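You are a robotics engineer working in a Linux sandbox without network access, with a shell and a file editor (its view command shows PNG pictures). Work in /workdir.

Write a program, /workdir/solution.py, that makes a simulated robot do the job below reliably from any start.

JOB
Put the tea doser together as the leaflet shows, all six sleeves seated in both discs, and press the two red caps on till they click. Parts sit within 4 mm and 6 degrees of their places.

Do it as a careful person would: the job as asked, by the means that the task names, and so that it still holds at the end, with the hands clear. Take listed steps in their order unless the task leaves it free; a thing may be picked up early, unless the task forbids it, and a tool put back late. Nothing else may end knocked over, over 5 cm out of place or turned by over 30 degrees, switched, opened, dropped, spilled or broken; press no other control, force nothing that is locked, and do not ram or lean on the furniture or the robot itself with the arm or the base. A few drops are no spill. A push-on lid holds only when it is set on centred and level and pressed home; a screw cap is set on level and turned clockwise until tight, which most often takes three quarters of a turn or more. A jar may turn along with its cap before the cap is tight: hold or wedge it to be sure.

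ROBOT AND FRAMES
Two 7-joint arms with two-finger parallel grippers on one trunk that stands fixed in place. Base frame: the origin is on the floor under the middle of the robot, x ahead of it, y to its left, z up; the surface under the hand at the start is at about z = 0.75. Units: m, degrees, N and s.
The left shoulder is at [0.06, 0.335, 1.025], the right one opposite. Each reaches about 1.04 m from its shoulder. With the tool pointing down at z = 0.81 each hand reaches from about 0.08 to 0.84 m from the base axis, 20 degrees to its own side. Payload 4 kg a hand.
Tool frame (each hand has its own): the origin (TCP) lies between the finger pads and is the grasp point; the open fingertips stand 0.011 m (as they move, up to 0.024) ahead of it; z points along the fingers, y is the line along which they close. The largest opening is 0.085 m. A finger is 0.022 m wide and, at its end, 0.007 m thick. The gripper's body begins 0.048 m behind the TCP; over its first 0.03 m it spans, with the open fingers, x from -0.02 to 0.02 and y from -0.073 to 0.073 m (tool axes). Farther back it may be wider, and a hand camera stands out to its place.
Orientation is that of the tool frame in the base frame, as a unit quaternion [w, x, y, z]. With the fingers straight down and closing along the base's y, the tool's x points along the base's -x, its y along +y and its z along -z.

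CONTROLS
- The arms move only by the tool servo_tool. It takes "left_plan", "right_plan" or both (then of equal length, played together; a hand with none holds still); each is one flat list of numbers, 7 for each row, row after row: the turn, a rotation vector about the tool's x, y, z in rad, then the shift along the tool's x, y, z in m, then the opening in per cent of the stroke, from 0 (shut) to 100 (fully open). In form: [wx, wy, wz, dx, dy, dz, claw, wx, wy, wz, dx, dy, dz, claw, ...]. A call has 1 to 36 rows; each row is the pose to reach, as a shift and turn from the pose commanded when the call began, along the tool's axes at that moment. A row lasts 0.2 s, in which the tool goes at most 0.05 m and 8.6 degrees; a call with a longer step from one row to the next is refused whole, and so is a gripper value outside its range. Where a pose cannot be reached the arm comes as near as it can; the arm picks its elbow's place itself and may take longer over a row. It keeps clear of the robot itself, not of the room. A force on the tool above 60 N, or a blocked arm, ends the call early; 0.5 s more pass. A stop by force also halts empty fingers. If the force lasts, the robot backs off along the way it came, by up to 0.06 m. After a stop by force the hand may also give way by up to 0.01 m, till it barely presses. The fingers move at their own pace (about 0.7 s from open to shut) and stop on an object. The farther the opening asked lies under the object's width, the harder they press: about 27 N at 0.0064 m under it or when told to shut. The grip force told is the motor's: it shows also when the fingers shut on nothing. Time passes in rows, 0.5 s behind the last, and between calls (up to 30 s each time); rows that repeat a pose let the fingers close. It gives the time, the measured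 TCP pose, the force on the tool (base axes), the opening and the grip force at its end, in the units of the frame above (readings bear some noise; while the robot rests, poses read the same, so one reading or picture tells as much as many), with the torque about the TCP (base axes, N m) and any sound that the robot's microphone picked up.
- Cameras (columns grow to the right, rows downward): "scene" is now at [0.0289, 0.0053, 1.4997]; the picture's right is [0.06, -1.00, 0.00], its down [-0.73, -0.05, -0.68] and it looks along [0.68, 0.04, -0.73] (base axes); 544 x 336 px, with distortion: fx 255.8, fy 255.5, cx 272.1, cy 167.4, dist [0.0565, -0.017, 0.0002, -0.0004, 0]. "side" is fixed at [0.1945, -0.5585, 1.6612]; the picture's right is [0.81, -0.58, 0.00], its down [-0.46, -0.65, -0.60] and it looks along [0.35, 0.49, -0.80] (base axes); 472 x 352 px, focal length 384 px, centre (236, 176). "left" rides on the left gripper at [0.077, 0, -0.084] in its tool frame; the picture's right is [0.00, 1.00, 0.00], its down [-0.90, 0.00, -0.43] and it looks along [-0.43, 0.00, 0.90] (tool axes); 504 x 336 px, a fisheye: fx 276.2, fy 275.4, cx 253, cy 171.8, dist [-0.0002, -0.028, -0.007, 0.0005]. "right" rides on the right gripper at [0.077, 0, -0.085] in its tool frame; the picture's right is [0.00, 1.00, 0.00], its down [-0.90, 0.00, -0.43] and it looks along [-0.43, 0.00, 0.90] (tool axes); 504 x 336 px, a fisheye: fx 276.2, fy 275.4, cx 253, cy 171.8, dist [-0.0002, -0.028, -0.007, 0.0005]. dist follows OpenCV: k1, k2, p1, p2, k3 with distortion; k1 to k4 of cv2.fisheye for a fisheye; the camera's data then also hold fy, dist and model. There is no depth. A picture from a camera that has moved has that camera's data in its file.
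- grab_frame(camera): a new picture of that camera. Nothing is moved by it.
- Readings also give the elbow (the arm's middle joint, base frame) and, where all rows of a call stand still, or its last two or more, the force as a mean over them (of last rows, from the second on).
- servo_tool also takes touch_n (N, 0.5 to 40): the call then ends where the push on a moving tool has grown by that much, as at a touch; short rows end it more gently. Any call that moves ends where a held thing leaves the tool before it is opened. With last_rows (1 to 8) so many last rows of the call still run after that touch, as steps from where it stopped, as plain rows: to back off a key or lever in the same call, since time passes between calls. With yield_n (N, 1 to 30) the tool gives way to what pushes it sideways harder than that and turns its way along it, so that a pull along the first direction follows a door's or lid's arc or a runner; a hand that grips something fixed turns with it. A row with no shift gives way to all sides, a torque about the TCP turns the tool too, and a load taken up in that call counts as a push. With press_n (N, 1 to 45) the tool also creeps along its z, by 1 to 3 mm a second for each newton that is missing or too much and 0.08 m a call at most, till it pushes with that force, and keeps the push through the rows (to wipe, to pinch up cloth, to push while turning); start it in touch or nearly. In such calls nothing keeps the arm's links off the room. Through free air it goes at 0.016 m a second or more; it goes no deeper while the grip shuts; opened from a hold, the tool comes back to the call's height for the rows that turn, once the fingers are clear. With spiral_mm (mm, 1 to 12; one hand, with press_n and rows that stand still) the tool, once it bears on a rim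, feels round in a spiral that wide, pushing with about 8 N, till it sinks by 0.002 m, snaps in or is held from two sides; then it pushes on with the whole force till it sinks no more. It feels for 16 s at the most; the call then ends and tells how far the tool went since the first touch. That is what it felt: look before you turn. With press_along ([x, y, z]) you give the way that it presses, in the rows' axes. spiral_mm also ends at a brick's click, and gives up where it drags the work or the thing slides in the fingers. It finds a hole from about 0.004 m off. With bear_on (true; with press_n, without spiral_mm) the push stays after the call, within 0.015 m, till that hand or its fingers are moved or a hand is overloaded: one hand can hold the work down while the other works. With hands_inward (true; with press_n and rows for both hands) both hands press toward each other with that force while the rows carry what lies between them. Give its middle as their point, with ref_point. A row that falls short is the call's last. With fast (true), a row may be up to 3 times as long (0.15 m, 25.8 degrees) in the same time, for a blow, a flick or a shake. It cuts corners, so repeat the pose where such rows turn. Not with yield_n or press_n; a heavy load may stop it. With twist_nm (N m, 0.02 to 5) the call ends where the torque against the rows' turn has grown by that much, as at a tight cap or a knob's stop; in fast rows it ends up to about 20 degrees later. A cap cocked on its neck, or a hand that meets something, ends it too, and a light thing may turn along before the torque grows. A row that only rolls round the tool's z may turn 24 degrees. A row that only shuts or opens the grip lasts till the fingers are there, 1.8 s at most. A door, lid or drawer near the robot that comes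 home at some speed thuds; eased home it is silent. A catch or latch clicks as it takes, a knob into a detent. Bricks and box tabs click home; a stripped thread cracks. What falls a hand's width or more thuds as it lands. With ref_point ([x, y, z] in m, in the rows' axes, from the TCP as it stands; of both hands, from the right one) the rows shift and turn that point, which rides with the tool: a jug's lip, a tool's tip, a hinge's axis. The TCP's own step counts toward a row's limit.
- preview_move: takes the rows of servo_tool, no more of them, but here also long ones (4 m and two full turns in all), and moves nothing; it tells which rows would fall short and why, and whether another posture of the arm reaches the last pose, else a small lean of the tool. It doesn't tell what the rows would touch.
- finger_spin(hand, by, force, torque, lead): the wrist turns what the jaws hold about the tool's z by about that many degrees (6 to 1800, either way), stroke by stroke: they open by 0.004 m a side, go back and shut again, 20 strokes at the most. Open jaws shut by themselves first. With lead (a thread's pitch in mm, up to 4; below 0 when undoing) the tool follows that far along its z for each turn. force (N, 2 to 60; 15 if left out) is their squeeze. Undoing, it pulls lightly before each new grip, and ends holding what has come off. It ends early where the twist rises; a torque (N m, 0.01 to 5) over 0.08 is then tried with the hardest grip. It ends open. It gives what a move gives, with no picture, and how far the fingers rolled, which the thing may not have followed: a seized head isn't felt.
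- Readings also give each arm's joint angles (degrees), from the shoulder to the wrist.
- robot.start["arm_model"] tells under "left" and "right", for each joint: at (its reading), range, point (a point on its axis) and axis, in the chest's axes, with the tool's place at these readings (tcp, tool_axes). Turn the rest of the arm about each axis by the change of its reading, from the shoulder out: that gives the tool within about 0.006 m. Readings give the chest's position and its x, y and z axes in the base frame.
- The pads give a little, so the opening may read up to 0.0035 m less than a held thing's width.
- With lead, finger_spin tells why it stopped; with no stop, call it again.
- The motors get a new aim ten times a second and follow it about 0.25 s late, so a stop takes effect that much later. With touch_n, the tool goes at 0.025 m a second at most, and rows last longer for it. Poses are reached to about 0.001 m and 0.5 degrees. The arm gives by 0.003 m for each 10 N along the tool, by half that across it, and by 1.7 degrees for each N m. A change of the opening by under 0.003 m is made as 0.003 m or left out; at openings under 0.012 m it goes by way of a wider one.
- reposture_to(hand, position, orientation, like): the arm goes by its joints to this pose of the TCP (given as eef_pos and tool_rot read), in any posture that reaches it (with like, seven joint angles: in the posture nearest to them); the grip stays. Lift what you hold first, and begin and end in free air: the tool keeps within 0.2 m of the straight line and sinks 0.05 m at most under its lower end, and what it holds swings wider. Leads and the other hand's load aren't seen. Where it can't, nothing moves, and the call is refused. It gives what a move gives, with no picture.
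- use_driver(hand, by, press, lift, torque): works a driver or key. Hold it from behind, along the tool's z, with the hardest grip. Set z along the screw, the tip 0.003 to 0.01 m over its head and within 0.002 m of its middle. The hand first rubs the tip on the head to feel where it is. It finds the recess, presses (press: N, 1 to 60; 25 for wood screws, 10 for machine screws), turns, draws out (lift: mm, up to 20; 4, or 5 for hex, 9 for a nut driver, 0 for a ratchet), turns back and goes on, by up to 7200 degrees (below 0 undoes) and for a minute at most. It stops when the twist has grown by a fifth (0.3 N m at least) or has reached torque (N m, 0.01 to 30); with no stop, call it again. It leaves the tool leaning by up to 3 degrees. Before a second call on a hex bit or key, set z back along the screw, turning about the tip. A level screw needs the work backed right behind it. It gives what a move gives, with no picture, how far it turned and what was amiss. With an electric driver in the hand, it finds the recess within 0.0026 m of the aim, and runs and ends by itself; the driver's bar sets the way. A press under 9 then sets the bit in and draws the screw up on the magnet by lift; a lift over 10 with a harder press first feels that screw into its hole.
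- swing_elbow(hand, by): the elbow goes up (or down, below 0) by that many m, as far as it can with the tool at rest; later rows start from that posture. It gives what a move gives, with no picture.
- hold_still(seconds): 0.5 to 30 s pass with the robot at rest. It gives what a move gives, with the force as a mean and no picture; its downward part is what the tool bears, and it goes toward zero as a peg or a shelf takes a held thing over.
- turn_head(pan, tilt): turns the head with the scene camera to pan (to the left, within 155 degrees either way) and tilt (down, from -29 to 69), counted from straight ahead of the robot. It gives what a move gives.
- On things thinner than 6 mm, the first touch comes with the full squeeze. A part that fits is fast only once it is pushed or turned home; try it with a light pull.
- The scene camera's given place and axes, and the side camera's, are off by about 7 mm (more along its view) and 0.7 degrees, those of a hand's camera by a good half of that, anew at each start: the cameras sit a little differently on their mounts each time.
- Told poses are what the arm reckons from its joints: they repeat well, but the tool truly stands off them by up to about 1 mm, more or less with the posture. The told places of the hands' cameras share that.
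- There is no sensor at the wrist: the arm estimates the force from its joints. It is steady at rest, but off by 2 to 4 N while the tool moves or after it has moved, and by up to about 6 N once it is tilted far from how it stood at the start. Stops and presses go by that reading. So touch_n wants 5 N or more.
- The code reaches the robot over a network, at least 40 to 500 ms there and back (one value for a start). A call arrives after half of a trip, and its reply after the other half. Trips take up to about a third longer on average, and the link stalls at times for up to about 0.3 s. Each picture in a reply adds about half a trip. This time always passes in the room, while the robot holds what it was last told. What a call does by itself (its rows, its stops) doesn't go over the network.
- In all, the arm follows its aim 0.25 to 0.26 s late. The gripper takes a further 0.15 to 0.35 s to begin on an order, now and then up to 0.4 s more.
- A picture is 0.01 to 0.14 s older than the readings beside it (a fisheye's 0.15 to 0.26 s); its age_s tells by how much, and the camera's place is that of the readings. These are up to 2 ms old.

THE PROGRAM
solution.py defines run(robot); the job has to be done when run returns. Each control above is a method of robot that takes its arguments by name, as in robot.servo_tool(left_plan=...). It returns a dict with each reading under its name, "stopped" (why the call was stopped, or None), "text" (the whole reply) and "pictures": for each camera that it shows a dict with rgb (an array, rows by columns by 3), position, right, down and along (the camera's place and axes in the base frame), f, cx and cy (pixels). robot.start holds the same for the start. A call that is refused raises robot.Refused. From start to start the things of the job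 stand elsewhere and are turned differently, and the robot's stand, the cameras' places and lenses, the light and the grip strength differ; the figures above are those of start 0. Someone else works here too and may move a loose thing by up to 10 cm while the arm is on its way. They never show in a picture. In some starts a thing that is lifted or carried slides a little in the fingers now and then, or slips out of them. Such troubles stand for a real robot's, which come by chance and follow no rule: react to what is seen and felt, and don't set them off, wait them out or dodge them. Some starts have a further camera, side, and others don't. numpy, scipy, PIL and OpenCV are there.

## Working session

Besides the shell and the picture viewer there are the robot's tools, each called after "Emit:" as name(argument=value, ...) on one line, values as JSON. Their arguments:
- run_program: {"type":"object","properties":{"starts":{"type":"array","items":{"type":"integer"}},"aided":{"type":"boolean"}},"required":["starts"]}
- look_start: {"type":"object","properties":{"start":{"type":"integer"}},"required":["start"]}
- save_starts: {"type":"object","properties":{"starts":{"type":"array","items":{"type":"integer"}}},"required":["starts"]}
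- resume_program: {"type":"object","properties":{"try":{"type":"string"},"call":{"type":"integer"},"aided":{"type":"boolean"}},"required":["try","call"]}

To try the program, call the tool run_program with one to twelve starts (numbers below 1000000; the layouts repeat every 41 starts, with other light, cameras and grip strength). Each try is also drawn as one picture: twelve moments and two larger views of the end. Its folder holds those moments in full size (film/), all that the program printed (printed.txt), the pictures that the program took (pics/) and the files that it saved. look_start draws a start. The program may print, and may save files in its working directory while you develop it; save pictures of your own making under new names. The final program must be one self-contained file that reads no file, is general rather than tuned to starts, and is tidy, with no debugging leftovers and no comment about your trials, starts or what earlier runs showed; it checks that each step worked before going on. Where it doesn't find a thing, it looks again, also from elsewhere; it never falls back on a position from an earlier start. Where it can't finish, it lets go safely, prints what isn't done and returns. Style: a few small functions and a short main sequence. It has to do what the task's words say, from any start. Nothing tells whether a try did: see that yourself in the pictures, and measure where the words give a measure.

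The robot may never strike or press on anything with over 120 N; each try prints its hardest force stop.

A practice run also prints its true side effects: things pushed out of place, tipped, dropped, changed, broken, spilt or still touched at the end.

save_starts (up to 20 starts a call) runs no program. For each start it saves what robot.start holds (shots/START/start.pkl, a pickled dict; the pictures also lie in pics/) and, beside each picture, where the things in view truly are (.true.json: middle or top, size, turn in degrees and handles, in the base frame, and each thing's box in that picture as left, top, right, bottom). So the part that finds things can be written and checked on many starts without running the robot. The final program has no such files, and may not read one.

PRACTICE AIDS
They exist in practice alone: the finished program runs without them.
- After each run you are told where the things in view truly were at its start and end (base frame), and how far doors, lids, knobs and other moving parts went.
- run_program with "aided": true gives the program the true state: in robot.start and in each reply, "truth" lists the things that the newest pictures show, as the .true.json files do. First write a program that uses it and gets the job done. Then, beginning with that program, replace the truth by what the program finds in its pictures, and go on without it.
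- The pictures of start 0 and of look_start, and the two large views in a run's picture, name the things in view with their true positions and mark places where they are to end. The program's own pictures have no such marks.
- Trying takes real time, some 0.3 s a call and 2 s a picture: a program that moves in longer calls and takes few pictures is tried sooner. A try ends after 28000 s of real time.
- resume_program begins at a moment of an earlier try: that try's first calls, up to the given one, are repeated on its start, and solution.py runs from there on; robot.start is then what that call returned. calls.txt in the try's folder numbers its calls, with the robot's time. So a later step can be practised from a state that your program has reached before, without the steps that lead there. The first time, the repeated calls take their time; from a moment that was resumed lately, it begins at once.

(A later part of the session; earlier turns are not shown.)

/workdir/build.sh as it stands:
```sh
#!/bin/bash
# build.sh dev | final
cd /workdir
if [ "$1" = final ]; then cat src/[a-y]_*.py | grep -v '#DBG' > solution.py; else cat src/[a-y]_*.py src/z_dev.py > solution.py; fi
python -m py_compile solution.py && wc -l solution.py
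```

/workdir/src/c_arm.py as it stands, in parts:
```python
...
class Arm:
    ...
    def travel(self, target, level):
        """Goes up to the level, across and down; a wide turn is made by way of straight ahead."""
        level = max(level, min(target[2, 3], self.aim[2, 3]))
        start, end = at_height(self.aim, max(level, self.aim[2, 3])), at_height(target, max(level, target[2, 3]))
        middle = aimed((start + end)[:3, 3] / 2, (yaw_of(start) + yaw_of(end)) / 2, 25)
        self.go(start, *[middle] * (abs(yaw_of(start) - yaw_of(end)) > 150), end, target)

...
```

```bash
cd /workdir && cat src/e_job.py src/z_dev.py
```

```text
# ---------------------------------------------------------------- keeping track

@dataclass(eq=False)
class Step:
    kind: Kind
    side: str           # which hand does it
    seat: tuple         # the part's place on the stand
    entry: float        # the height on the stand at which its foot first meets something
    base: Kind = STAND  # the part that takes it

    @property
    def hover(self):
        """The height at which its foot clears everything round its seat."""
        return TABLE + (104 if self.kind is BEAKER else max(PIN_TOP, self.entry) + 8)


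STEPS = [Step(BEAKER, "right", (RING_X, 0, 12), 17),
         Step(CUP, "left", (0, 0, 94), PIN_TOP),
         *[Step(SLEEVE, "left", (*SIX[k], 98), 104, CUP) for k in (3, 2, 4, 1, 5, 0)],
         Step(COVER, "left", (0, 0, 132), PIN_TOP, CUP),
         Step(SPACER, "right", (POST_X, 0, 121), PIN_TOP),
         Step(BRIDGE, "right", (HOPPER_X, 0, 167), PIN_TOP),
         Step(CAP, "right", (POST_X, 0, 176), PIN_TOP),
         Step(CAP, "right", (0, 0, 176), PIN_TOP),
         Step(HOPPER, "right", (HOPPER_X, 0, 146), 176, BRIDGE),
         Step(LID, "right", (HOPPER_X, 0, 238), 244, HOPPER)]
LARGE = (COVER, CUP, BRIDGE, LID, HOPPER, BEAKER)


class Bench:
    """Where the stand, the parts fitted on it and the loose parts are believed to be."""

    def __init__(self):
        self.stand, self.fitted, self.loose = None, [], []
        self.todo = list(STEPS)
        self.room, built = {}, [Thing(STAND, np.eye(4))]
        for step in STEPS:
            self.room[step] = room_costs(step.kind, pose(step.seat), built, NARROW)
            built.append(Thing(step.kind, pose(step.seat)))

    def things(self, without=None):
        return [thing for thing in (self.stand, *self.fitted, *self.loose) if thing and thing is not without]

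    def level(self, kind=CAP):
        """The height at which the tool passes over everything with such a part in it."""
        tops = [thing.pose[2, 3] + thing.kind.drums[-1][-1] for thing in self.fitted if thing.kind.drums]
        return max([TABLE + PIN_TOP, *tops]) + kind.grip_z + 35

    def base(self, step):
        return next(thing for thing in self.things() if thing.kind is step.base)

    def seat(self, step):
        """The pose that the step's part is to get, going by where its base part is."""
        origin = next((other.seat for other in STEPS if other.kind is step.base), (0, 0, 0))
        base = self.base(step).pose
        return spot(*apply(base, np.subtract(step.seat, origin)), yaw_of(base))

    def put_stand(self, place):
        """Notes the stand's place; what is fitted on it goes along."""
        for thing in self.fitted:
            thing.pose = place @ inv(self.stand.pose) @ thing.pose
        self.stand = Thing(STAND, place)

    def strain(self, arms, stand, reach):
        """The cost of the hardest step still to do, were the stand at that place."""
        return max((self.room[step] + reach_costs(arms[step.side], stand @ pose(step.seat) @ grips(step.kind),
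                                                  step.hover + step.kind.grip_z + 10, reach)).min()
                   for step in self.todo)


def upright(T, z):
    return spot(*T[:2, 3], z, yaw_of(T))


def find_all(views, kinds, others):
    found = []
    for kind in sorted(set(kinds), key=lambda k: (-k.key[0], k.name)):
        found += find(views, kind, TRAY + 12 * (kind is BRIDGE), [*others, *found], kinds.count(kind))
    return found


def find_stand(arm, bench):
    """Looks for the stand from one side after another; returns the last view."""
    disc = next((thing for thing in bench.fitted[::-1] if thing.kind in (CUP, COVER)), None)
    for x, y, heading in ((580, 0, -15), (660, 100, -45), (600, -100, -20), (480, 0, 0)):
        arm.travel(aimed((x, y * arm.outward, 1060), heading * arm.outward, 32), bench.level())
        view = arm.look()
        for stand in find([view], STAND, TABLE, top=disc):
            bench.put_stand(stand.pose)
            return view
    raise Trouble("the stand is not to be seen")


def survey(arm, bench):
    """Looks over the arm's half of the table from several sides and finds the parts that it has yet to fit."""
    kinds = [step.kind for step in bench.todo if step.side == arm.side]
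    bench.loose = [thing for thing in bench.loose if thing.kind not in kinds]
    arm.asked = STROKE
    arm.travel(aimed((600, 210 * arm.outward, 1070), 0, 27), bench.level())
    views = [arm.look()]
    marks = find_all(views, [kind for kind in kinds if kind in LARGE], [])
    middle = np.mean([mark.pose[:3, 3] for mark in marks], 0) - (35, 0, 0)
    for heading, tilt in ((-60, 35), (35, 15), (0, 45)):
        arm.travel(watching(middle, 350, heading * arm.outward, tilt), bench.level())
        views.append(arm.look())
    if not arm.calibrated:
        calibrate(views, marks)
        arm.calibrated = True
    find_stand(arm, bench)
    bench.loose += find_all(views, kinds, bench.things())
    say("   found", [(t.kind.name[:4], *t.pose[:2, 3].round().astype(int), round(yaw_of(t.pose))) for t in [bench.stand] + bench.loose if t.kind in kinds + [STAND]])  #DBG


# ---------------------------------------------------------------- handling a part

def take(arm, bench, part, grip):
    """Looks at the part from just above, and shuts the fingers on it."""
    kind, others = part.kind, bench.things(without=part)
    arm.asked = min(kind.width + 2 * WIDE, STROKE)
    arm.travel(moved(part.pose @ grip, UP * 55), bench.level())
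    before = part.pose
    quality = settle(arm.look(), part, others)
    say("   part", round(quality, 2), change(before, part.pose).round(1))  #DBG
    if quality < 0.5:
        raise Trouble(f"the {kind.name} is not where it was")
    target = upright(part.pose, before[2, 3]) @ grip
    arm.go(moved(target, UP * 40))
    if arm.feel(-40 * UP, 10, 5):
        raise Trouble(f"something is in the way of the {kind.name}")
    arm.fingers(kind.width - 7)
    if not arm.grips(kind):
        raise Trouble(f"the {kind.name} is not between the fingers")


def pick(arm, bench, part, grip):
    take(arm, bench, part, grip)
    before = part.pose
    quality = settle(arm.look(), part, bench.things(without=part), 3)
    say("   gripped", round(quality, 2), change(before, part.pose).round(1), "point", apply(inv(arm.tool) @ part.pose, UP * part.kind.grip_z).round(1))  #DBG
    bench.loose.remove(part)
    arm.load, arm.hold, arm.taken_from = part, inv(arm.tool) @ part.pose, part.pose


def sight(arm, bench, step):
    """Measures the held part, the stand and the step's base part in one picture; returns whether the stand is there."""
    view, part = arm.look(), arm.load
    if not arm.grips(part.kind):
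        raise Trouble(f"the {part.kind.name} has slipped out")
    part.pose = arm.tool @ arm.hold
    snap(view, part, [], (2, 2, 2, 0, 0, 0))
    quality = fit([view], [part], spread=HELD, expected=[arm.tool @ arm.hold])[0]
    say("   held", round(quality, 2), change(arm.tool @ arm.hold, part.pose).round(1))  #DBG
    arm.hold = inv(arm.tool) @ part.pose
    stand, others = Thing(STAND, upright(bench.stand.pose, TABLE)), [*bench.things(without=bench.stand), part]
    count = Edges(view, stand, others, 1).count
    quality = settle(view, stand, others)
    say("   stand", count, round(quality, 2), change(bench.stand.pose, stand.pose).round(1))  #DBG
    if count < 60:
        return
    if quality < 0.45:
        raise Trouble("the stand is not where it was")
    bench.put_stand(stand.pose)
    if step.base is not STAND:
        base = bench.base(step)
        before = base.pose
        base.pose = upright(base.pose, TABLE + next(other.seat[2] for other in STEPS if other.kind is step.base))
        quality = fit([view], [base], [*bench.things(), part])[0]
        say("   base", round(quality, 2), change(before, base.pose).round(1))  #DBG


NUDGES = [(0, 0)] * 2 + [(r * np.cos(a), r * np.sin(a)) for r, n in ((1.3, 6), (2.6, 9))
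                         for a in np.linspace(0, 2 * np.pi, n, endpoint=False)]


def insert(arm, bench, step, turn):
    """Lowers the held part into its seat; where it catches, it is lifted, measured and tried a little to one side."""
    height = step.entry - step.seat[2]
    for attempt, nudge in enumerate(NUDGES):
        if attempt < 2:
            sight(arm, bench, step)
        target = bench.seat(step) @ turn
        twist = (0, 2, -2)[attempt % 3] * (step.kind is COVER and height < 12 and attempt > 1)
        arm.go(target @ spot(*nudge, height + 3, twist) @ inv(arm.hold))
        say("   aligned", change(target, arm.tool @ arm.hold).round(1))  #DBG
        arm.feel(-UP * (height + 7), 7, 2.5)
        height = (arm.tool @ arm.hold - target)[2, 3]
        say("   down", attempt, change(target, arm.tool @ arm.hold).round(1))  #DBG
        if height < (8 if step.kind is CAP else 2):
            return
    raise Trouble(f"the {step.kind.name} does not go into its place")


def place(arm, bench, step, turn):
    """Carries the held part to its seat and leaves it there. `turn` is how it will be turned from the seat's pose."""
    kind, part = step.kind, arm.load

    def over_seat(level):
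        return at_height(bench.seat(step) @ turn, level) @ inv(arm.hold)

    stage = at_height(over_seat(0), bench.level(kind))
    stage = moved(stage, spot(0, 0, 0, yaw_of(stage))[:3, 0] * -(25 + 1.6 * (56 if kind is BRIDGE else kind.key[0])))
    arm.travel(stage, bench.level(kind))
    sight(arm, bench, step)
    arm.go(over_seat(step.hover))
    if step.hover > TABLE + step.entry + 10:
        sight(arm, bench, step)
        arm.go(over_seat(step.hover))
        if arm.feel(UP * (TABLE + step.entry + 6 - step.hover), 10, 5):
            raise Trouble(f"something is in the way of the {kind.name}")
    insert(arm, bench, step, turn)
    if kind is COVER:
        skew = wrap(yaw_of(bench.stand.pose) - yaw_of(bench.seat(step)), 60)
        say("   skew", round(skew, 1))  #DBG
        if abs(skew) > 1.5:
            arm.go(arm.aim @ arm.hold @ spot(0, 0, 0.5, skew) @ inv(arm.hold))
    part.pose, arm.load = arm.tool @ arm.hold, None
    arm.fingers(kind.width + 2 * NARROW)
    arm.go(moved(arm.aim, UP * (step.hover - part.pose[2, 3])))
    if kind is CAP:
        press(arm, part)
    before = part.pose
    quality = settle(arm.look(), part, bench.things(), 3)
    say("   SEATED", step.kind.name, round(quality, 2), change(before, part.pose).round(1), "from seat", change(bench.seat(step) @ turn, part.pose).round(1))  #DBG
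    arm.go(stage)
    yaw = yaw_of(part.pose @ inv(turn)) if kind.period else yaw_of(bench.stand.pose)
    bench.fitted.append(Thing(kind, spot(*part.pose[:2, 3], TABLE + step.seat[2], yaw)))


def press(arm, cap):
    """Pushes the cap home with the shut fingertips, straight down, till it clicks."""
    over = aimed(cap.pose[:3, 3] + UP * 25, yaw_of(arm.aim), 180 - lean_of(arm.aim)) @ pose((10, 0, -tip_ahead(0)))
    arm.go(moved(over, UP * 5))
    arm.fingers(0)
    arm.go(over)
    rest = arm.force
    arm.feel(-15 * UP, 6, 2.5)
    start = arm.aim
    for _ in range(16):
        push = arm.force - rest
        say("   press", push.round(1), (arm.tool[:3, 3] - over[:3, 3]).round(1))  #DBG
        if "click" in arm.text or push[2] > 48:
            break
        arm.servo([moved(arm.aim, (*0.2 * push[:2], -2.5))] * 2)
    arm.go(start, moved(over, UP * 30))
    arm.fingers(40)
    cap.pose = at_height(cap.pose, TABLE + 176)


def put_back(arm, bench):
    """Sets a held part down where it was taken from."""
    part, arm.load = arm.load, None
    if part and arm.grips(part.kind):
        arm.travel(moved(arm.taken_from, UP * 35) @ inv(arm.hold), bench.level(part.kind))
        arm.feel(-40 * UP, 7, 3)
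        arm.fingers(part.kind.width + 2 * WIDE)


def pull_stand(arm, arms, bench):
    """Slides the stand over bare table to the nearest place at which every remaining step is within reach."""
    view = find_stand(arm, bench)
    stand = bench.stand
    foot = apply(stand.pose, np.mgrid[-112:144:8, -68:69:8, 0:1].reshape(3, -1).T)

    def blocked(shift):
        cells = np.vstack([foot + shift, foot + shift / 2])
        red, green, blue = view.sample(view.project(cells[None]))[0].T
        return ((red - green < 0.05 * (red + green + blue)) & view.shows(cells, [stand, *bench.fitted])).sum()

    shifts = [np.array([x, y, 0]) for x in range(-200, 1, 10) for y in range(-80, 81, 10)]
    shifts.sort(key=lambda shift: norm(shift) + 2 * blocked(shift))
    shift = next((s for s in shifts if np.isfinite(bench.strain(arms, moved(stand.pose, s), REACH - 10))), None)
    if shift is None:
        raise Trouble("there is no place for the stand within reach")
    say("PULL", shift, "blocked", blocked(shift), blocked(0 * shift))  #DBG
    rest = [Thing(Kind("stand", STAND.drums[1:2] + STAND.drums[4:], [], (), ()), stand.pose), *bench.fitted]
    costs = room_costs(STAND, stand.pose, rest, WIDE) + reach_costs(arm, stand.pose @ grips(STAND), bench.level())
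    costs += reach_costs(arm, moved(stand.pose, shift) @ grips(STAND), bench.level())
    grip = choose(STAND, costs, costs)[0]
    say("   tilt", round(180 - lean_of(grip)), "heading", round(yaw_of(stand.pose @ grip)))  #DBG
    take(arm, bench, stand, grip)
    level = arm.aim
    arm.servo([moved(level, UP * z) for z in range(2, 17, 2)])
    arm.feel(shift, 15, 5)
    arm.servo([at_height(arm.aim, level[2, 3] + z) for z in range(8, -1, -2)])
    arm.fingers(STAND.width + 2 * WIDE)
    find_stand(arm, bench)
    say("   pulled", (bench.stand.pose - stand.pose)[:3, 3].round(1), round(yaw_of(bench.stand.pose) - yaw_of(stand.pose), 1))  #DBG


def do_step(arm, bench, step):
    parts = [thing for thing in bench.loose if thing.kind is step.kind]
    if not parts:
        raise Trouble(f"no loose {step.kind.name} is to be seen")
    part, kind, seat = min(parts, key=lambda thing: abs(thing.pose[1, 3])), step.kind, bench.seat(step)
    others = bench.things(without=part)
    here, there = choose(
        kind, room_costs(kind, part.pose, others, WIDE) + reach_costs(arm, part.pose @ grips(kind), bench.level(kind)),
        room_costs(kind, seat, others, NARROW) + reach_costs(arm, seat @ grips(kind), step.hover + kind.grip_z + 10))
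    say("STEP", step.kind.name, "tilt", round(180 - lean_of(here)), "headings", round(yaw_of(part.pose @ here)), round(yaw_of(seat @ there)))  #DBG
    pick(arm, bench, part, here)
    place(arm, bench, step, there @ inv(here))


def run(robot):
    arms = {side: Arm(robot, side) for side in ("left", "right")}
    bench = Bench()
    for arm in arms.values():
        arm.unfold()
    working, troubles, stale = None, 0, set(arms)
    while bench.todo and troubles < 3:
        step = bench.todo[0]
        arm = arms[step.side]
        if working not in (None, arm):
            working.travel(working.parking, bench.level())
        working = arm
        try:
            if arm.side in stale:
                survey(arm, bench)
                stale.remove(arm.side)
            if np.isinf(bench.strain(arms, bench.stand.pose, REACH)):
                pull_stand(arm, arms, bench)
            do_step(arm, bench, step)
            bench.todo.pop(0)
        except Trouble as trouble:
            say("TROUBLE", trouble)  #DBG
            print(step.kind.name, trouble)
            troubles += 1
            put_back(arm, bench)
            stale.add(arm.side)
    working.travel(working.parking, bench.level())
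    print("left to do:", [step.kind.name for step in bench.todo])


import pickle, time, traceback
_log = open('log.txt', 'w')
def say(*a):
    print(*a, file=_log); _log.flush()
def short(t): return '' if not t else 'TOUCH' if 'as much as was asked' in t else 'STOP '+t
def extra(r):
    std=('stopped','text','time','pictures','truth','chest position','chest axes','head pan, tilt')
    lines=[l for l in r['text'].split('\n') if not l.startswith(('time:','left_','right_','chest ','head pan','left joints','right joints'))]
    keys={k:v for k,v in r.items() if k not in std and not k.startswith(('left','right'))}
    return f't={r.get("time")} {lines or ""} {keys or ""}'
class Recorder:
    def __init__(s,robot):
        s.r=robot;s.start=robot.start;s.Refused=robot.Refused;s.f=open('rec.pkl','wb');pickle.dump(('start',{},robot.start),s.f);s.n=0;s.known={}
    def __getattr__(s,n):
        def call(**kw):
            r=getattr(s.r,n)(**kw);s.n+=1;pickle.dump((n,kw,r),s.f);s.f.flush()
            if n=='grab_frame': say('      [pic',s.n,']')
            if n=='grab_frame' and r.get('truth'):
                for t in r['truth']:
                    key=(t['name'],tuple(t['centre']),t['yaw'],t['tilt'])
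                    if key not in s.known: say('      TRUTH',*key,t['foot_top_z'])
                    s.known[key]=1
            return r
        return call
_run=run
def run(robot):
    np.set_printoptions(precision=2,suppress=True,linewidth=200,legacy='1.25')
    rec=Recorder(robot)
    for t in robot.start.get('truth') or []: rec.known[(t['name'],tuple(t['centre']),t['yaw'],t['tilt'])]=1
    try: _run(rec)
    except Exception:
        say(traceback.format_exc()); print(traceback.format_exc()[-300:])
```

```bash
cd /workdir && sed -i 's/self.go(start, \*\[middle\] \* (abs(yaw_of(start) - yaw_of(end)) > 150), end, target)/self.go(start, middle if abs(yaw_of(start) - yaw_of(end)) > 150 else start, end, target)/' src/c_arm.py && grep -n 'middle if' src/c_arm.py && ./build.sh dev
```

```text
90:        self.go(start, middle if abs(yaw_of(start) - yaw_of(end)) > 150 else start, end, target)
940 solution.py
```

Emit:
run_program(starts=[12], aided=true)

```text
start 12: the program ran to its end; ended at 736 s after 415 calls; force stops 0; side effects: none; picture: runs/013_start12/film.png
truly, at the start (base frame, m): doser stand middle [0.608, 0.064, 0.844], turned 169.0 degrees; cup disc middle [0.616, 0.268, 0.769], turned -72.0 degrees; cover disc middle [0.607, 0.422, 0.768], turned -72.0 degrees; dosing sleeve middle [0.501, 0.462, 0.774], turned -87.0 degrees; dosing sleeve middle [0.504, 0.413, 0.774], turned -87.0 degrees; dosing sleeve middle [0.506, 0.364, 0.774], turned -87.0 degrees; dosing sleeve middle [0.509, 0.315, 0.774], turned -87.0 degrees; dosing sleeve middle [0.512, 0.266, 0.774], turned -87.0 degrees; dosing sleeve middle [0.515, 0.217, 0.774], turned -87.0 degrees; spacer middle [0.53, -0.285, 0.777], turned -89.0 degrees; hopper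 bridge middle [0.529, -0.192, 0.77], turned -89.0 degrees; hopper middle [0.638, -0.167, 0.803], turned -89.0 degrees; hopper lid middle [0.64, -0.277, 0.768], turned -89.0 degrees; catch beaker middle [0.641, -0.375, 0.778], turned -89.0 degrees; retaining cap middle [0.531, -0.335, 0.762], turned -89.0 degrees; retaining cap middle [0.531, -0.385, 0.762], turned -89.0 degrees
truly, at the end (base frame, m): doser stand middle [0.609, 0.064, 0.844], turned 169.0 degrees; cup disc middle [0.624, 0.061, 0.859], turned -73.0 degrees; cover disc middle [0.624, 0.061, 0.896], turned -131.0 degrees; dosing sleeve middle [0.584, 0.071, 0.868], turned -81.0 degrees; dosing sleeve middle [0.612, 0.101, 0.868], turned -180.0 degrees; dosing sleeve middle [0.595, 0.03, 0.868], turned -26.0 degrees; dosing sleeve middle [0.653, 0.092, 0.868], turned -105.0 degrees; dosing sleeve middle [0.637, 0.02, 0.868], turned -119.0 degrees; dosing sleeve middle [0.666, 0.051, 0.868], turned -60.0 degrees; spacer middle [0.707, 0.046, 0.894], turned -9.0 degrees; hopper bridge middle [0.666, 0.053, 0.921], turned 169.0 degrees; hopper middle [0.667, 0.052, 0.942], turned -70.0 degrees; hopper lid middle [0.667, 0.052, 0.998], turned -60.0 degrees; catch beaker middle [0.525, 0.079, 0.786], turned -85.0 degrees; retaining cap middle [0.707, 0.045, 0.934], turned -95.0 degrees; retaining cap middle [0.624, 0.061, 0.934], turned -26.0 degrees
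sleeve the sleeve is not where it was
sleeve the sleeve does not go into its place
left to do: []
```

```bash
cd /workdir && grep -v -E 'servo|\[pic|TRUTH' runs/013_start12/log.txt | cut -c1-220
```

```text
   mount [-1.89  1.1  -2.59 -0.36 -0.08 -0.03] fingers [ 2.11 -1.67  0.03] [0.76 0.92 0.35]
   found [('stan', 624, 60, 169), ('lid', 640, -278, 0), ('hopp', 638, -168, 0), ('beak', 640, -377, 0), ('brid', 529, -193, 91), ('cap', 530, -336, 0), ('cap', 531, -386, 0), ('spac', 530, -286, 0)]
STEP beaker tilt 25 headings -5 -1
   part 0.98 [ 1.  1. -0. -0.  0. -0.]
   gripped 0.74 [-0.1 -0.4 -0.   0.   0.  -0. ] point [-2.1  0.4 10.8]
   held 0.85 [-0.3 -0.3  0.4 -0.5  0.3  0. ]
   stand 440 0.83 [ 0.7  0.2 -0.1  0.2  0.   0.2]
   held 0.77 [ 0.4  0.4 -0.6  0.  -0.4  0. ]
   stand 235 0.74 [-0.7 -0.6 -0.3  0.   0.2  0. ]
   held 0.8 [ 0.4 -0.3  0.5 -0.2  0.2  0. ]
   stand 155 0.66 [-0.6 -0.6  0.4 -0.2 -0.   0.3]
   aligned [-0.9 -0.8  8.  -0.3  0.4 -0.1]
   down 0 [-0.2 -0.4  0.4 -0.   0.2 -0.1]
   SEATED beaker 0.86 [-0.4 -0.2 -0.1  0.   0.  -0. ] from seat [-0.5 -0.6  0.3 -0.   0.2 -0.1]
   mount [-1.3  -2.48 -3.42  0.11 -0.08 -0.7 ] fingers [ 0.33 -0.58  0.1 ] [0.59 0.31 0.27]
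   found [('stan', 626, 62, 169), ('cove', 608, 423, 48), ('cup ', 617, 269, 48), ('slee', 516, 217, 0), ('slee', 501, 462, 0), ('slee', 513, 266, 0), ('slee', 510, 315, 0), ('slee', 504, 413, 0), ('slee', 507, 364, 0)]
STEP cup disc tilt 30 headings -22 -21
   part 0.77 [-0.5  0.5 -0.2 -0.  -0.   0.1]
   gripped 0.76 [ 0.7  0.3 -0.4 -0.  -0.  -0.1] point [-0.1 -0.2 12.9]
   held 0.76 [ 0.3  0.1 -0.4  0.1  0.2  0.1]
   stand 258 0.81 [ 0.5 -0.3 -0.5  0.   0.   0.2]
   held 0.77 [-0.6  0.3  0.1 -0.   0.  -0.1]
   stand 57 0.89 [ 1.   0.8  0.5 -0.1  0.   0. ]
   aligned [-0.1  0.5 96.3  0.1 -0.  -0.4]
   down 0 [-0.6  0.5  0.1  0.1 -0.  -0.4]
   SEATED cup disc 0.74 [ 0.3 -0.5  0.1  0.  -0.   1.1] from seat [-0.3 -0.1  0.1  0.1 -0.   0.7]
STEP sleeve tilt 10 headings -45 -15
   part 0.98 [-0.5  0.6 -0.1 -0.  -0.  -0. ]
   gripped 0.64 [0.4 0.2 0.  0.  0.  0. ] point [ 0.4 -0.5 11.5]
   held 0.7 [-1.1 -0.6 -0.2  0.5  0.6 -0. ]
   stand 266 0.77 [ 0.7  1.   0.8  0.   0.1 -0.3]
   base 0.81 [-1.  -0.3 -0.8 -0.1 -0.1 -0.4]
   held 0.82 [ 1.2  0.2  0.6  0.3  0.2 -0. ]
   stand 264 0.81 [-0.4 -0.7 -0.9 -0.1 -0.1  0.2]
   base 0.8 [-0.1  0.1  0.6  0.1  0.1 -0.8]
   held 0.75 [ 0.3  0.4  0.6  0.  -0.3  0. ]
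   stand 289 0.68 [ 1.5  0.4  0.4 -0.   0.   0. ]
   base 0.76 [-0.7 -0.4 -0.3  0.1 -0.   0.3]
   aligned [ 0.6 -0.1  9.1  0.2 -0.3 -0.3]
   down 0 [ 0.1 -0.5  1.3  0.1 -0.4 -0.3]
   SEATED sleeve 0.91 [ 0.1 -0.1 -0.1 -0.  -0.  -0. ] from seat [ 0.3 -0.6  1.2  0.1 -0.4 -0.3]
STEP sleeve tilt 10 headings -45 -46
   part 0.0 [ 0.6 -0.6  0.   0.  -0.  -0. ]
TROUBLE the sleeve is not where it was
   found [('stan', 626, 62, 169), ('cove', 608, 423, 48), ('slee', 510, 315, 0), ('slee', 501, 462, 0), ('slee', 600, 265, 0), ('slee', 508, 364, 0), ('slee', 505, 413, 0)]
STEP sleeve tilt 10 headings -5 -46
   part 0.98 [-1.   0.4 -0.  -0.  -0.  -0. ]
   gripped 0.65 [ 0.3 -0.  -0.   0.   0.   0. ] point [ 0.5  0.  12.4]
   held 0.68 [-1.5  0.9 -0.2 -0.1  0.7 -0. ]
   stand 314 0.88 [ 1.2 -0.4 -0.4 -0.   0.   0.1]
   base 0.74 [ 1.2  0.6  0.7 -0.1 -0.  -0.4]
   held 0.69 [ 0.3 -0.1  0.  -0.1  0.4  0. ]
   stand 304 0.92 [-0.1  0.1 -0.3 -0.  -0.  -0.1]
   base 0.75 [-0.1  0.6  0.3  0.   0.   0.1]
   held 0.6 [-0.2 -0.7  0.8  0.3 -0.1  0. ]
   stand 274 0.87 [ 0.2 -0.   0.8  0.1  0.1 -0.1]
   base 0.78 [-0.4  0.1 -0.9 -0.1 -0.2  0. ]
   aligned [ 0.2  0.5  9.5 -0.1  0.1  0.1]
   down 0 [-0.3 -0.2  3.5 -0.1  0.2  0.1]
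   held 0.64 [ 1.8  0.6  2.1  0.  -0.6 -0. ]
   stand 259 0.82 [-0.   0.   0.  -0.1 -0.  -0. ]
   base 0.71 [ 0.2 -0.7 -0.5  0.1  0.1  0.7]
   aligned [ 0.6  0.4  7.3  0.3 -0.2 -0. ]
   down 1 [ 0.7  0.4  3.   0.3 -0.2 -0. ]
   aligned [ 0.4 -0.2  5.5 -0.2  0.2 -0. ]
   down 2 [ 0.4  0.3  2.9 -0.   0.1 -0. ]
   aligned [ 0.9  0.9  5.9 -0.2  0.2 -0. ]
   down 3 [ 1.1  0.9  2.9 -0.   0.1 -0. ]
   aligned [ 0.   0.5  5.8 -0.4 -0.2 -0. ]
   down 4 [-0.2  0.6  3.  -0.4 -0.2 -0. ]
   aligned [-0.7  0.1  5.7 -0.1  0.1 -0. ]
   down 5 [-0.6  0.5  2.8  0.1 -0.1 -0. ]
   aligned [-1.6 -0.9  5.7  0.  -0.  -0. ]
   down 6 [-0.9 -0.9  2.9  0.  -0.  -0. ]
   aligned [-0.2 -1.5  5.6  0.  -0.  -0. ]
   down 7 [-0.3 -1.8  2.8  0.  -0.  -0. ]
   aligned [ 3.1  0.4  5.4  0.  -0.  -0. ]
   down 8 [ 3.   0.6  2.6  0.  -0.  -0. ]
   aligned [ 2.1  1.2  5.6  0.  -0.  -0. ]
   down 9 [ 2.3  1.1  2.8  0.  -0.  -0. ]
   aligned [ 1.1  2.2  5.8  0.1 -0.2  0. ]
   down 10 [ 0.6  2.6  2.8  0.1 -0.1 -0. ]
   aligned [-0.5  1.9  5.9 -0.1  0.3 -0. ]
   down 11 [-0.2  2.1  2.6 -0.1 -0.  -0. ]
   aligned [-3.3  0.1  4.4 -0.2  0.2 -0. ]
   down 12 [-3.3  0.1  3.5 -0.   0.1 -0. ]
   aligned [-3.6 -0.   5.9  0.   0.3 -0. ]
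   down 13 [-2.8  0.5  3.1  0.1  0.2 -0. ]
   aligned [-2.3 -2.1  6.7  0.1  0.4 -0. ]
   down 14 [-2.4 -2.2  3.4  0.1  0.4 -0. ]
   aligned [-0.5 -1.4  5.8  0.3 -0.1  0.1]
   down 15 [ 0.8 -1.4  3.   0.4 -0.4  0.1]
   aligned [ 0.6 -1.6  4.9 -0.   0.1  0.3]
   down 16 [ 2.  -1.9  2.4  0.2  0.1  0.3]
TROUBLE the sleeve does not go into its place
   found [('stan', 626, 62, 169), ('cove', 608, 423, 48), ('slee', 511, 315, 0), ('slee', 502, 462, 0), ('slee', 600, 263, 0), ('slee', 508, 364, 0), ('slee', 505, 413, 0)]
STEP sleeve tilt 10 headings -10 -46
   part 0.95 [-0.7  0.4 -0.  -0.  -0.  -0. ]
   gripped 0.66 [ 0.   0.3 -0.1  0.   0.   0. ] point [ 0.  -0.6 11.8]
   held 0.63 [-1.1 -0.  -0.4  0.1  0.7  0. ]
   stand 297 0.88 [ 0.7  0.  -0.3 -0.   0.1 -0. ]
   base 0.74 [ 0.4  0.6  0.9 -0.   0.  -2.6]
   held 0.7 [-0.1  0.1  0.2 -0.2  0.4  0. ]
   stand 306 0.89 [ 0.1 -0.2 -0.2 -0.  -0.  -0.1]
   base 0.8 [-0.3  0.8  0.6  0.   0.  -0.5]
   held 0.63 [-0.1 -0.4  0.7  0.3 -0.1  0. ]
   stand 263 0.86 [ 0.8  0.2  0.4  0.1  0.  -0.2]
   base 0.72 [-0.6  0.  -0.9 -0.  -0.1  0.4]
   aligned [-0.8  0.3  9.  -0.1  0.2  0.4]
   down 0 [-0.2  0.   0.4 -0.1  0.2  0.3]
   SEATED sleeve 0.92 [ 0.2  0.3  0.1 -0.  -0.  -0. ] from seat [-0.   0.3  0.5 -0.1  0.2  0.3]
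STEP sleeve tilt 25 headings -55 -74
   part 0.81 [-0.9  0.2 -0.   0.  -0.   0. ]
   gripped 0.6 [ 1.1  0.7  0.1 -0.   0.   0. ] point [ 0.1 -0.4 11.8]
   held 0.73 [-0.5  0.5  0.5 -0.1  0.7  0. ]
   stand 343 0.75 [-0.8  0.5 -0.4  0.  -0.1  0.6]
   base 0.74 [ 1.2 -1.4  0.3 -0.   0.2 -0. ]
   held 0.77 [ 0.3 -0.1  0.7  0.1  0.2  0. ]
   stand 280 0.81 [ 0.3 -0.1  0.1 -0.1 -0.1 -0.1]
   base 0.63 [-0.2  0.3 -0.2  0.   0.1 -0.2]
   held 0.77 [-0.1  0.  -0.3  0.1 -0.1  0. ]
   stand 261 0.81 [ 0.3 -0.   0.4  0.  -0.  -0. ]
   base 0.63 [-0.4 -0.1 -0.3 -0.  -0.   0. ]
   aligned [-0.1  0.1  9.  -0.   0.2 -0.1]
   down 0 [-0.2  0.2  0.9  0.1  0.3 -0. ]
   SEATED sleeve 0.96 [ 0.   0.1  0.1  0.   0.  -0. ] from seat [-0.2  0.4  1.   0.1  0.3 -0. ]
STEP sleeve tilt 25 headings -50 12
   part 0.92 [-0.8  0.1  0.1 -0.   0.  -0. ]
   gripped 0.63 [ 0.9  0.5  0.2 -0.   0.   0. ] point [ 0.3 -0.8 11.2]
   held 0.72 [-0.4 -1.1 -0.   0.3  0.2 -0. ]
   stand 305 0.77 [-1.  -0.5 -0.5 -0.1  0.1  0.1]
   base 0.83 [ 0.6  0.   0.6  0.1 -0.1 -0.3]
   held 0.67 [-0.1 -0.1  0.2  0.1 -0.1 -0. ]
   stand 272 0.79 [ 0.4  0.1  0.3 -0.  -0.  -0.2]
   base 0.76 [-0.7  0.2 -0.5  0.  -0.  -1.4]
   held 0.64 [ 0.5 -0.2  0.5 -0.1  0.   0. ]
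   stand 201 0.87 [-0.3  0.   0.2  0.   0.1  0. ]
   base 0.71 [ 0.2  0.3  0.2 -0.1 -0.1  1.3]
   aligned [0.  0.1 8.8 0.1 0.1 0.1]
   down 0 [ 0.3 -0.2  0.8  0.   0.1  0.1]
   SEATED sleeve 0.88 [-0.1  0.3  0.1  0.   0.   0. ] from seat [0.2 0.1 0.9 0.  0.1 0.1]
STEP sleeve tilt 20 headings 55 -39
   part 0.89 [ 0.2  0.2  0.   0.  -0.  -0. ]
   gripped 0.73 [ 1.1 -0.9  0.1  0.   0.   0. ] point [ 0.4  1.4 11.7]
   held 0.67 [-1.6  0.8  0.5 -0.5  0.2 -0. ]
   stand 301 0.73 [ 0.1  0.2 -0.6  0.  -0.   0.2]
   base 0.8 [ 0.8 -0.8  0.6  0.1  0.  -0.2]
   held 0.67 [-0.3  0.1  0.5 -0.2  0.1  0. ]
   stand 274 0.79 [ 0.4 -0.1  0.2  0.  -0.1 -0. ]
   base 0.68 [-0.9  0.2 -0.6 -0.1  0.1 -1.3]
   held 0.73 [ 0.1  0.2 -0.1  0.2  0.3 -0. ]
   stand 216 0.82 [ 0.3 -0.1  0.2 -0.  -0.   0. ]
   base 0.64 [ 0.1  0.1 -0.2  0.   0.1  0.1]
   aligned [ 0.3  0.3  8.8 -0.1  0.2 -0. ]
   down 0 [ 0.1  0.3  0.8 -0.1  0.3 -0. ]
   SEATED sleeve 0.92 [-0.3 -0.6 -0.1 -0.   0.   0. ] from seat [-0.2 -0.3  0.8 -0.2  0.3 -0. ]
STEP sleeve tilt 15 headings 5 10
   part 0.94 [-0.4 -0.2 -0.1  0.  -0.   0. ]
   gripped 0.68 [ 0.3  0.4 -0.1 -0.   0.  -0. ] point [-0.6 -0.2 12.2]
   held 0.68 [ 0.  -0.5  0.1 -0.1  0.6  0. ]
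   stand 275 0.8 [-1.2 -0.2 -0.3 -0.1  0.1  0. ]
   base 0.77 [ 0.1 -0.2  0.7  0.1 -0.1 -0.8]
   held 0.67 [-0.5 -0.1  0.2 -0.1  0.4  0. ]
   stand 273 0.71 [ 0.8  0.4  0.4  0.  -0.1  0.1]
   base 0.69 [-0.3 -0.2 -0.4 -0.   0.1 -0.1]
   held 0.61 [ 0.1  0.1  0.3  0.1 -0.2 -0. ]
   stand 192 0.78 [ 0.7  0.6 -0.4  0.1 -0.   0.1]
   base 0.7 [ 0.1 -0.  -0.1 -0.1  0.  -0. ]
   aligned [ 0.3 -0.2  9.2  0.2  0.  -0. ]
   down 0 [ 0.6 -0.4  0.9  0.2  0.  -0. ]
   SEATED sleeve 0.94 [ 0.7  0.8 -0.   0.  -0.  -0. ] from seat [ 1.2  0.4  0.9  0.2  0.  -0. ]
STEP cover disc tilt 25 headings 23 -41
   part 0.9 [-0.5  0.3 -0.2 -0.   0.   0.1]
   gripped 0.79 [-0.2  0.2 -0.1  0.   0.  -0. ] point [-1.1  0.1 13.3]
   held 0.82 [-0.3  0.8  0.1 -0.1  0.2 -0.1]
   stand 176 0.66 [-0.8 -1.   0.5 -0.   0.  -0.2]
   base 0.77 [ 0.3  0.   0.1  0.1 -0.1  0.2]
   held 0.78 [ 0.4  0.1 -0.1 -0.2  0.   0.1]
   stand 76 0.84 [ 0.4  0.5  0.1 -0.   0.1 -0.1]
   base 0.0 [ 0.  -0.  -0.3 -0.  -0.1  0. ]
   aligned [ 0.3  0.6 57.6 -0.1 -0.   0.1]
   down 0 [ 0.6 -0.1 -0.7 -0.1 -0.1  0.1]
   skew 5.4
   SEATED cover disc 0.87 [-0.3 -0.1  0.4  0.  -0.  -0.6] from seat [-0.1  0.1 -0.5 -0.1 -0.1  4.7]
STEP spacer tilt 30 headings -45 34
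   part 0.88 [-1.4  0.4 -0.2  0.   0.  -0. ]
   gripped 0.55 [-1.3 -1.4  0.1 -0.   0.   0. ] point [-0.   1.8 12.8]
   held 0.71 [ 2.4  0.8 -1.2  0.   0.4 -0. ]
   stand 183 0.77 [-0.4  0.6 -0.2  0.1 -0.   0.2]
   held 0.72 [-0.5  0.1 -0.6  0.1  0.3 -0. ]
   stand 99 0.93 [-0.   0.   0.2  0.2 -0.1  0.2]
   aligned [ 0.2  0.3 68.8  0.   0.  -0.2]
   down 0 [-0.4  0.4 62.3  0.2  0.2 -0.2]
   held 0.78 [ 0.2 -0.  -0.2  0.  -0.   0. ]
   stand 76 0.77 [-0.1 -0.2  0.  -0.2  0.1 -0.5]
   aligned [ 0.6 -0.6 66.  -0.5  0.   0.3]
   down 1 [ 1.  -0.1 61.9 -0.5  0.   0.3]
   aligned [ 0.6 -0.4 65.   0.2  0.3 -0.2]
   down 2 [ 0.8  0.1 62.   0.3  0.2 -0.2]
   aligned [ 0.5  0.6 65.1 -0.2 -0.1  0.4]
   down 3 [ 0.7  0.3 -1.9 -0.3 -0.   0.3]
   SEATED spacer 0.93 [ 0.1 -0.2 -0.1  0.   0.   0. ] from seat [ 0.9  0.1 -2.  -0.3 -0.   0.3]
STEP bridge tilt 35 headings 91 -11
   part 0.88 [ 4.4  0.1  0.2  0.   0.  -0. ]
   gripped 0.82 [ 0.3 -0.1  0.1  0.   0.  -0.2] point [-0.  -0.4 10.1]
   held 0.85 [-3.2 -0.5 -0.4  0.1 -0.3  0.1]
   stand 60 0.76 [ 1.4  1.   0.1 -0.1  0.1  0.3]
   held 0.89 [-0.2 -0.   0.3 -0.   0.1 -0. ]
   stand 5 0.2 [ 0.8 -0.   0.   0.  -0.  -0.7]
   aligned [ 0.1  0.2 23.   0.1  0.3 -0.2]
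   down 0 [ 0.8  0.3  0.4  0.1 -0.1 -0.2]
   SEATED bridge 0.81 [-0.3 -0.4 -0.2  0.   0.  -0. ] from seat [ 0.5 -0.2  0.1  0.1 -0.1 -0.2]
STEP cap tilt 25 headings 45 34
   part 0.92 [ 1.   2.3 -0.1 -0.   0.  -0. ]
   gripped 0.57 [-0.4  1.  -0.1  0.  -0.  -0. ] point [-0.3 -0.6 13.4]
   held 0.79 [-0.6 -0.8 -0.6 -0.1  0.3  0. ]
   stand 56 0.93 [-1.6 -0.6 -0.1  0.2 -0.  -0.2]
   held 0.91 [ 0.1  0.2 -0.4  0.  -0.1 -0. ]
   stand 73 0.93 [-1.4 -1.3 -0.1  0.1 -0.1 -0.3]
   aligned [ 0.4 -0.4 15.1  0.2 -0.1  0.2]
   down 0 [-0.1  0.4  7.5  0.2 -0.1  0.2]
   press [-0.7  1.2 -1. ] [  0.2  -0.3 -14.5]
   press [-1.1  0.9  2.3] [  0.4  -0.2 -14.7]
   press [-0.7  0.7  3.9] [  0.2  -0.2 -14.7]
   press [-1.1  0.4  5.9] [  0.3  -0.2 -14.8]
   press [-2.5 -1.6  9. ] [  0.3  -0.1 -14.9]
   press [-0.5  0.  10.6] [ -0.   -0.2 -14.9]
   press [-1.  -1.  13.4] [ -0.   -0.2 -15. ]
   press [-1.3 -1.3 15. ] [  0.3  -0.6 -15. ]
   press [-3.5 -2.4 16.2] [  0.2  -0.4 -16. ]
   press [-3.  -2.1 18.3] [ -0.   -0.4 -16. ]
   press [-2.8 -0.9 20.1] [ -0.   -0.5 -16. ]
   press [-2.7 -0.6 22.9] [ -0.4  -0.8 -16.2]
   press [-3.1 -0.9 24.7] [ -0.5  -0.8 -16.2]
   press [-2.6 -1.3 27.4] [ -0.6  -0.9 -16.2]
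   press [-3.1 -1.6 29.5] [ -0.6  -0.9 -16.3]
   press [-2.3 -1.8 32.1] [ -0.8  -1.  -16.3]
   SEATED cap 0.83 [-0.2  0.1  0.1 -0.  -0.  -0. ] from seat [-0.4  0.5  0.2  0.2 -0.1  0.2]
STEP cap tilt 20 headings -40 34
   part 0.87 [-0.9 -0.  -0.1  0.   0.   0. ]
   gripped 0.79 [-0.9 -1.  -0.1  0.   0.   0. ] point [-0.7  1.5 12. ]
   held 0.71 [ 1.9  0.9 -0.9 -0.1  0.2 -0. ]
   stand 67 0.7 [-0.5  0.6 -0.3  0.1  0.   0.2]
   held 0.81 [ 0.2 -0.  -0.4 -0.   0.   0. ]
   stand 30 0.93 [ 0.7 -0.2  0.2 -0.2  0.   0.2]
   aligned [ 0.4 -0.4 13.2 -0.   0.  -0.1]
   down 0 [ 0.5  0.5  7.9 -0.1 -0.3 -0.1]
   press [2.4 1.8 3.4] [  0.6  -0.2 -14.9]
   press [1.3 0.9 6.4] [  0.8   0.1 -15. ]
   press [-0.6  0.   8.8] [  0.9   0.3 -15.1]
   press [-0.3 -0.4 10.4] [  0.8   0.3 -15.2]
   press [-1.3 -1.2 13.6] [  0.8   0.3 -15.3]
   press [-2.  -1.8 16. ] [  0.8   0.3 -15.3]
   press [-1.2 -1.7 18.9] [  0.6   0.3 -15.4]
   press [-0.8 -0.9 20.7] [  0.5   0.4 -15.5]
   press [-1.3 -1.3 23.5] [  0.9   0.3 -16. ]
   press [-1.4 -1.8 25.9] [  0.8   0.3 -16. ]
   press [-1.9 -1.6 27.6] [  0.7   0.2 -16.1]
   press [-2.9 -2.3 30.9] [  0.7   0.2 -16.1]
   press [-1.8 -2.7 32.6] [  0.3   0.2 -16.6]
   press [-1.4 -1.8 34.9] [  0.2   0.1 -16.6]
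   press [-2.7 -2.8 38.4] [  0.2   0.1 -16.7]
   press [-1.8 -3.  40.2] [  0.1  -0.  -16.7]
   SEATED cap 0.93 [ 0.   0.5  0.  -0.   0.  -0. ] from seat [ 0.6  1.   0.3 -0.1 -0.2 -0.1]
STEP hopper tilt 30 headings 15 34
   part 0.85 [ 1.5  0.7  1.1 -0.   0.   0. ]
   gripped 0.68 [-0.   0.3  0.1  0.   0.  -0. ] point [-0.1 -0.4  0.6]
   held 0.7 [ 0.3  0.4  0.1 -0.1  0.1  0. ]
   stand 23 0.92 [ 0.7  0.1  0.3 -0.2  0.  -0.1]
   held 0.63 [-0.1  0.1 -0.4  0.2 -0.  -0. ]
   stand 0 0.0 [ 0.   0.   0.3 -0.2  0.  -0. ]
   held 0.68 [ 0.1 -0.   0.   0.1  0.  -0. ]
   stand 6 0.24 [ 0.2 -0.   0.3 -0.2  0.  -0.4]
   aligned [ 0.5  0.1 33.2  0.  -0.1 -0.2]
   down 0 [-0.2  0.3 -1.4  0.1  0.  -0.1]
   SEATED hopper 0.78 [ 0.4 -0.4 -0.1 -0.  -0.  -0. ] from seat [ 0.2 -0.1 -1.4  0.1  0.  -0.1]
STEP lid tilt 25 headings 5 34
   part 0.76 [-0.1  0.7 -0.1 -0.  -0.  -0. ]
   gripped 0.78 [-0.2  0.4 -0.5 -0.  -0.  -0. ] point [-0.1  0.1 12.7]
   held 0.67 [ 0.6  0.8 -0.5 -0.1 -0.1 -0. ]
   stand 33 0.91 [-0.   0.2  0.2 -0.2  0.  -0.1]
   held 0.73 [ 0.2  0.1 -0.1  0.1  0.   0. ]
   stand 15 0.56 [ 0.4 -0.2  0.3 -0.2  0.   0.1]
   aligned [0.1 0.5 9.1 0.2 0.2 0.1]
   down 0 [ 0.2 -0.2 -3.4  0.3  0.1  0.1]
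   SEATED lid 0.6 [-0.   0.  -0.5  0.   0.  -0. ] from seat [ 0.2 -0.1 -3.9  0.3  0.1  0.1]
```

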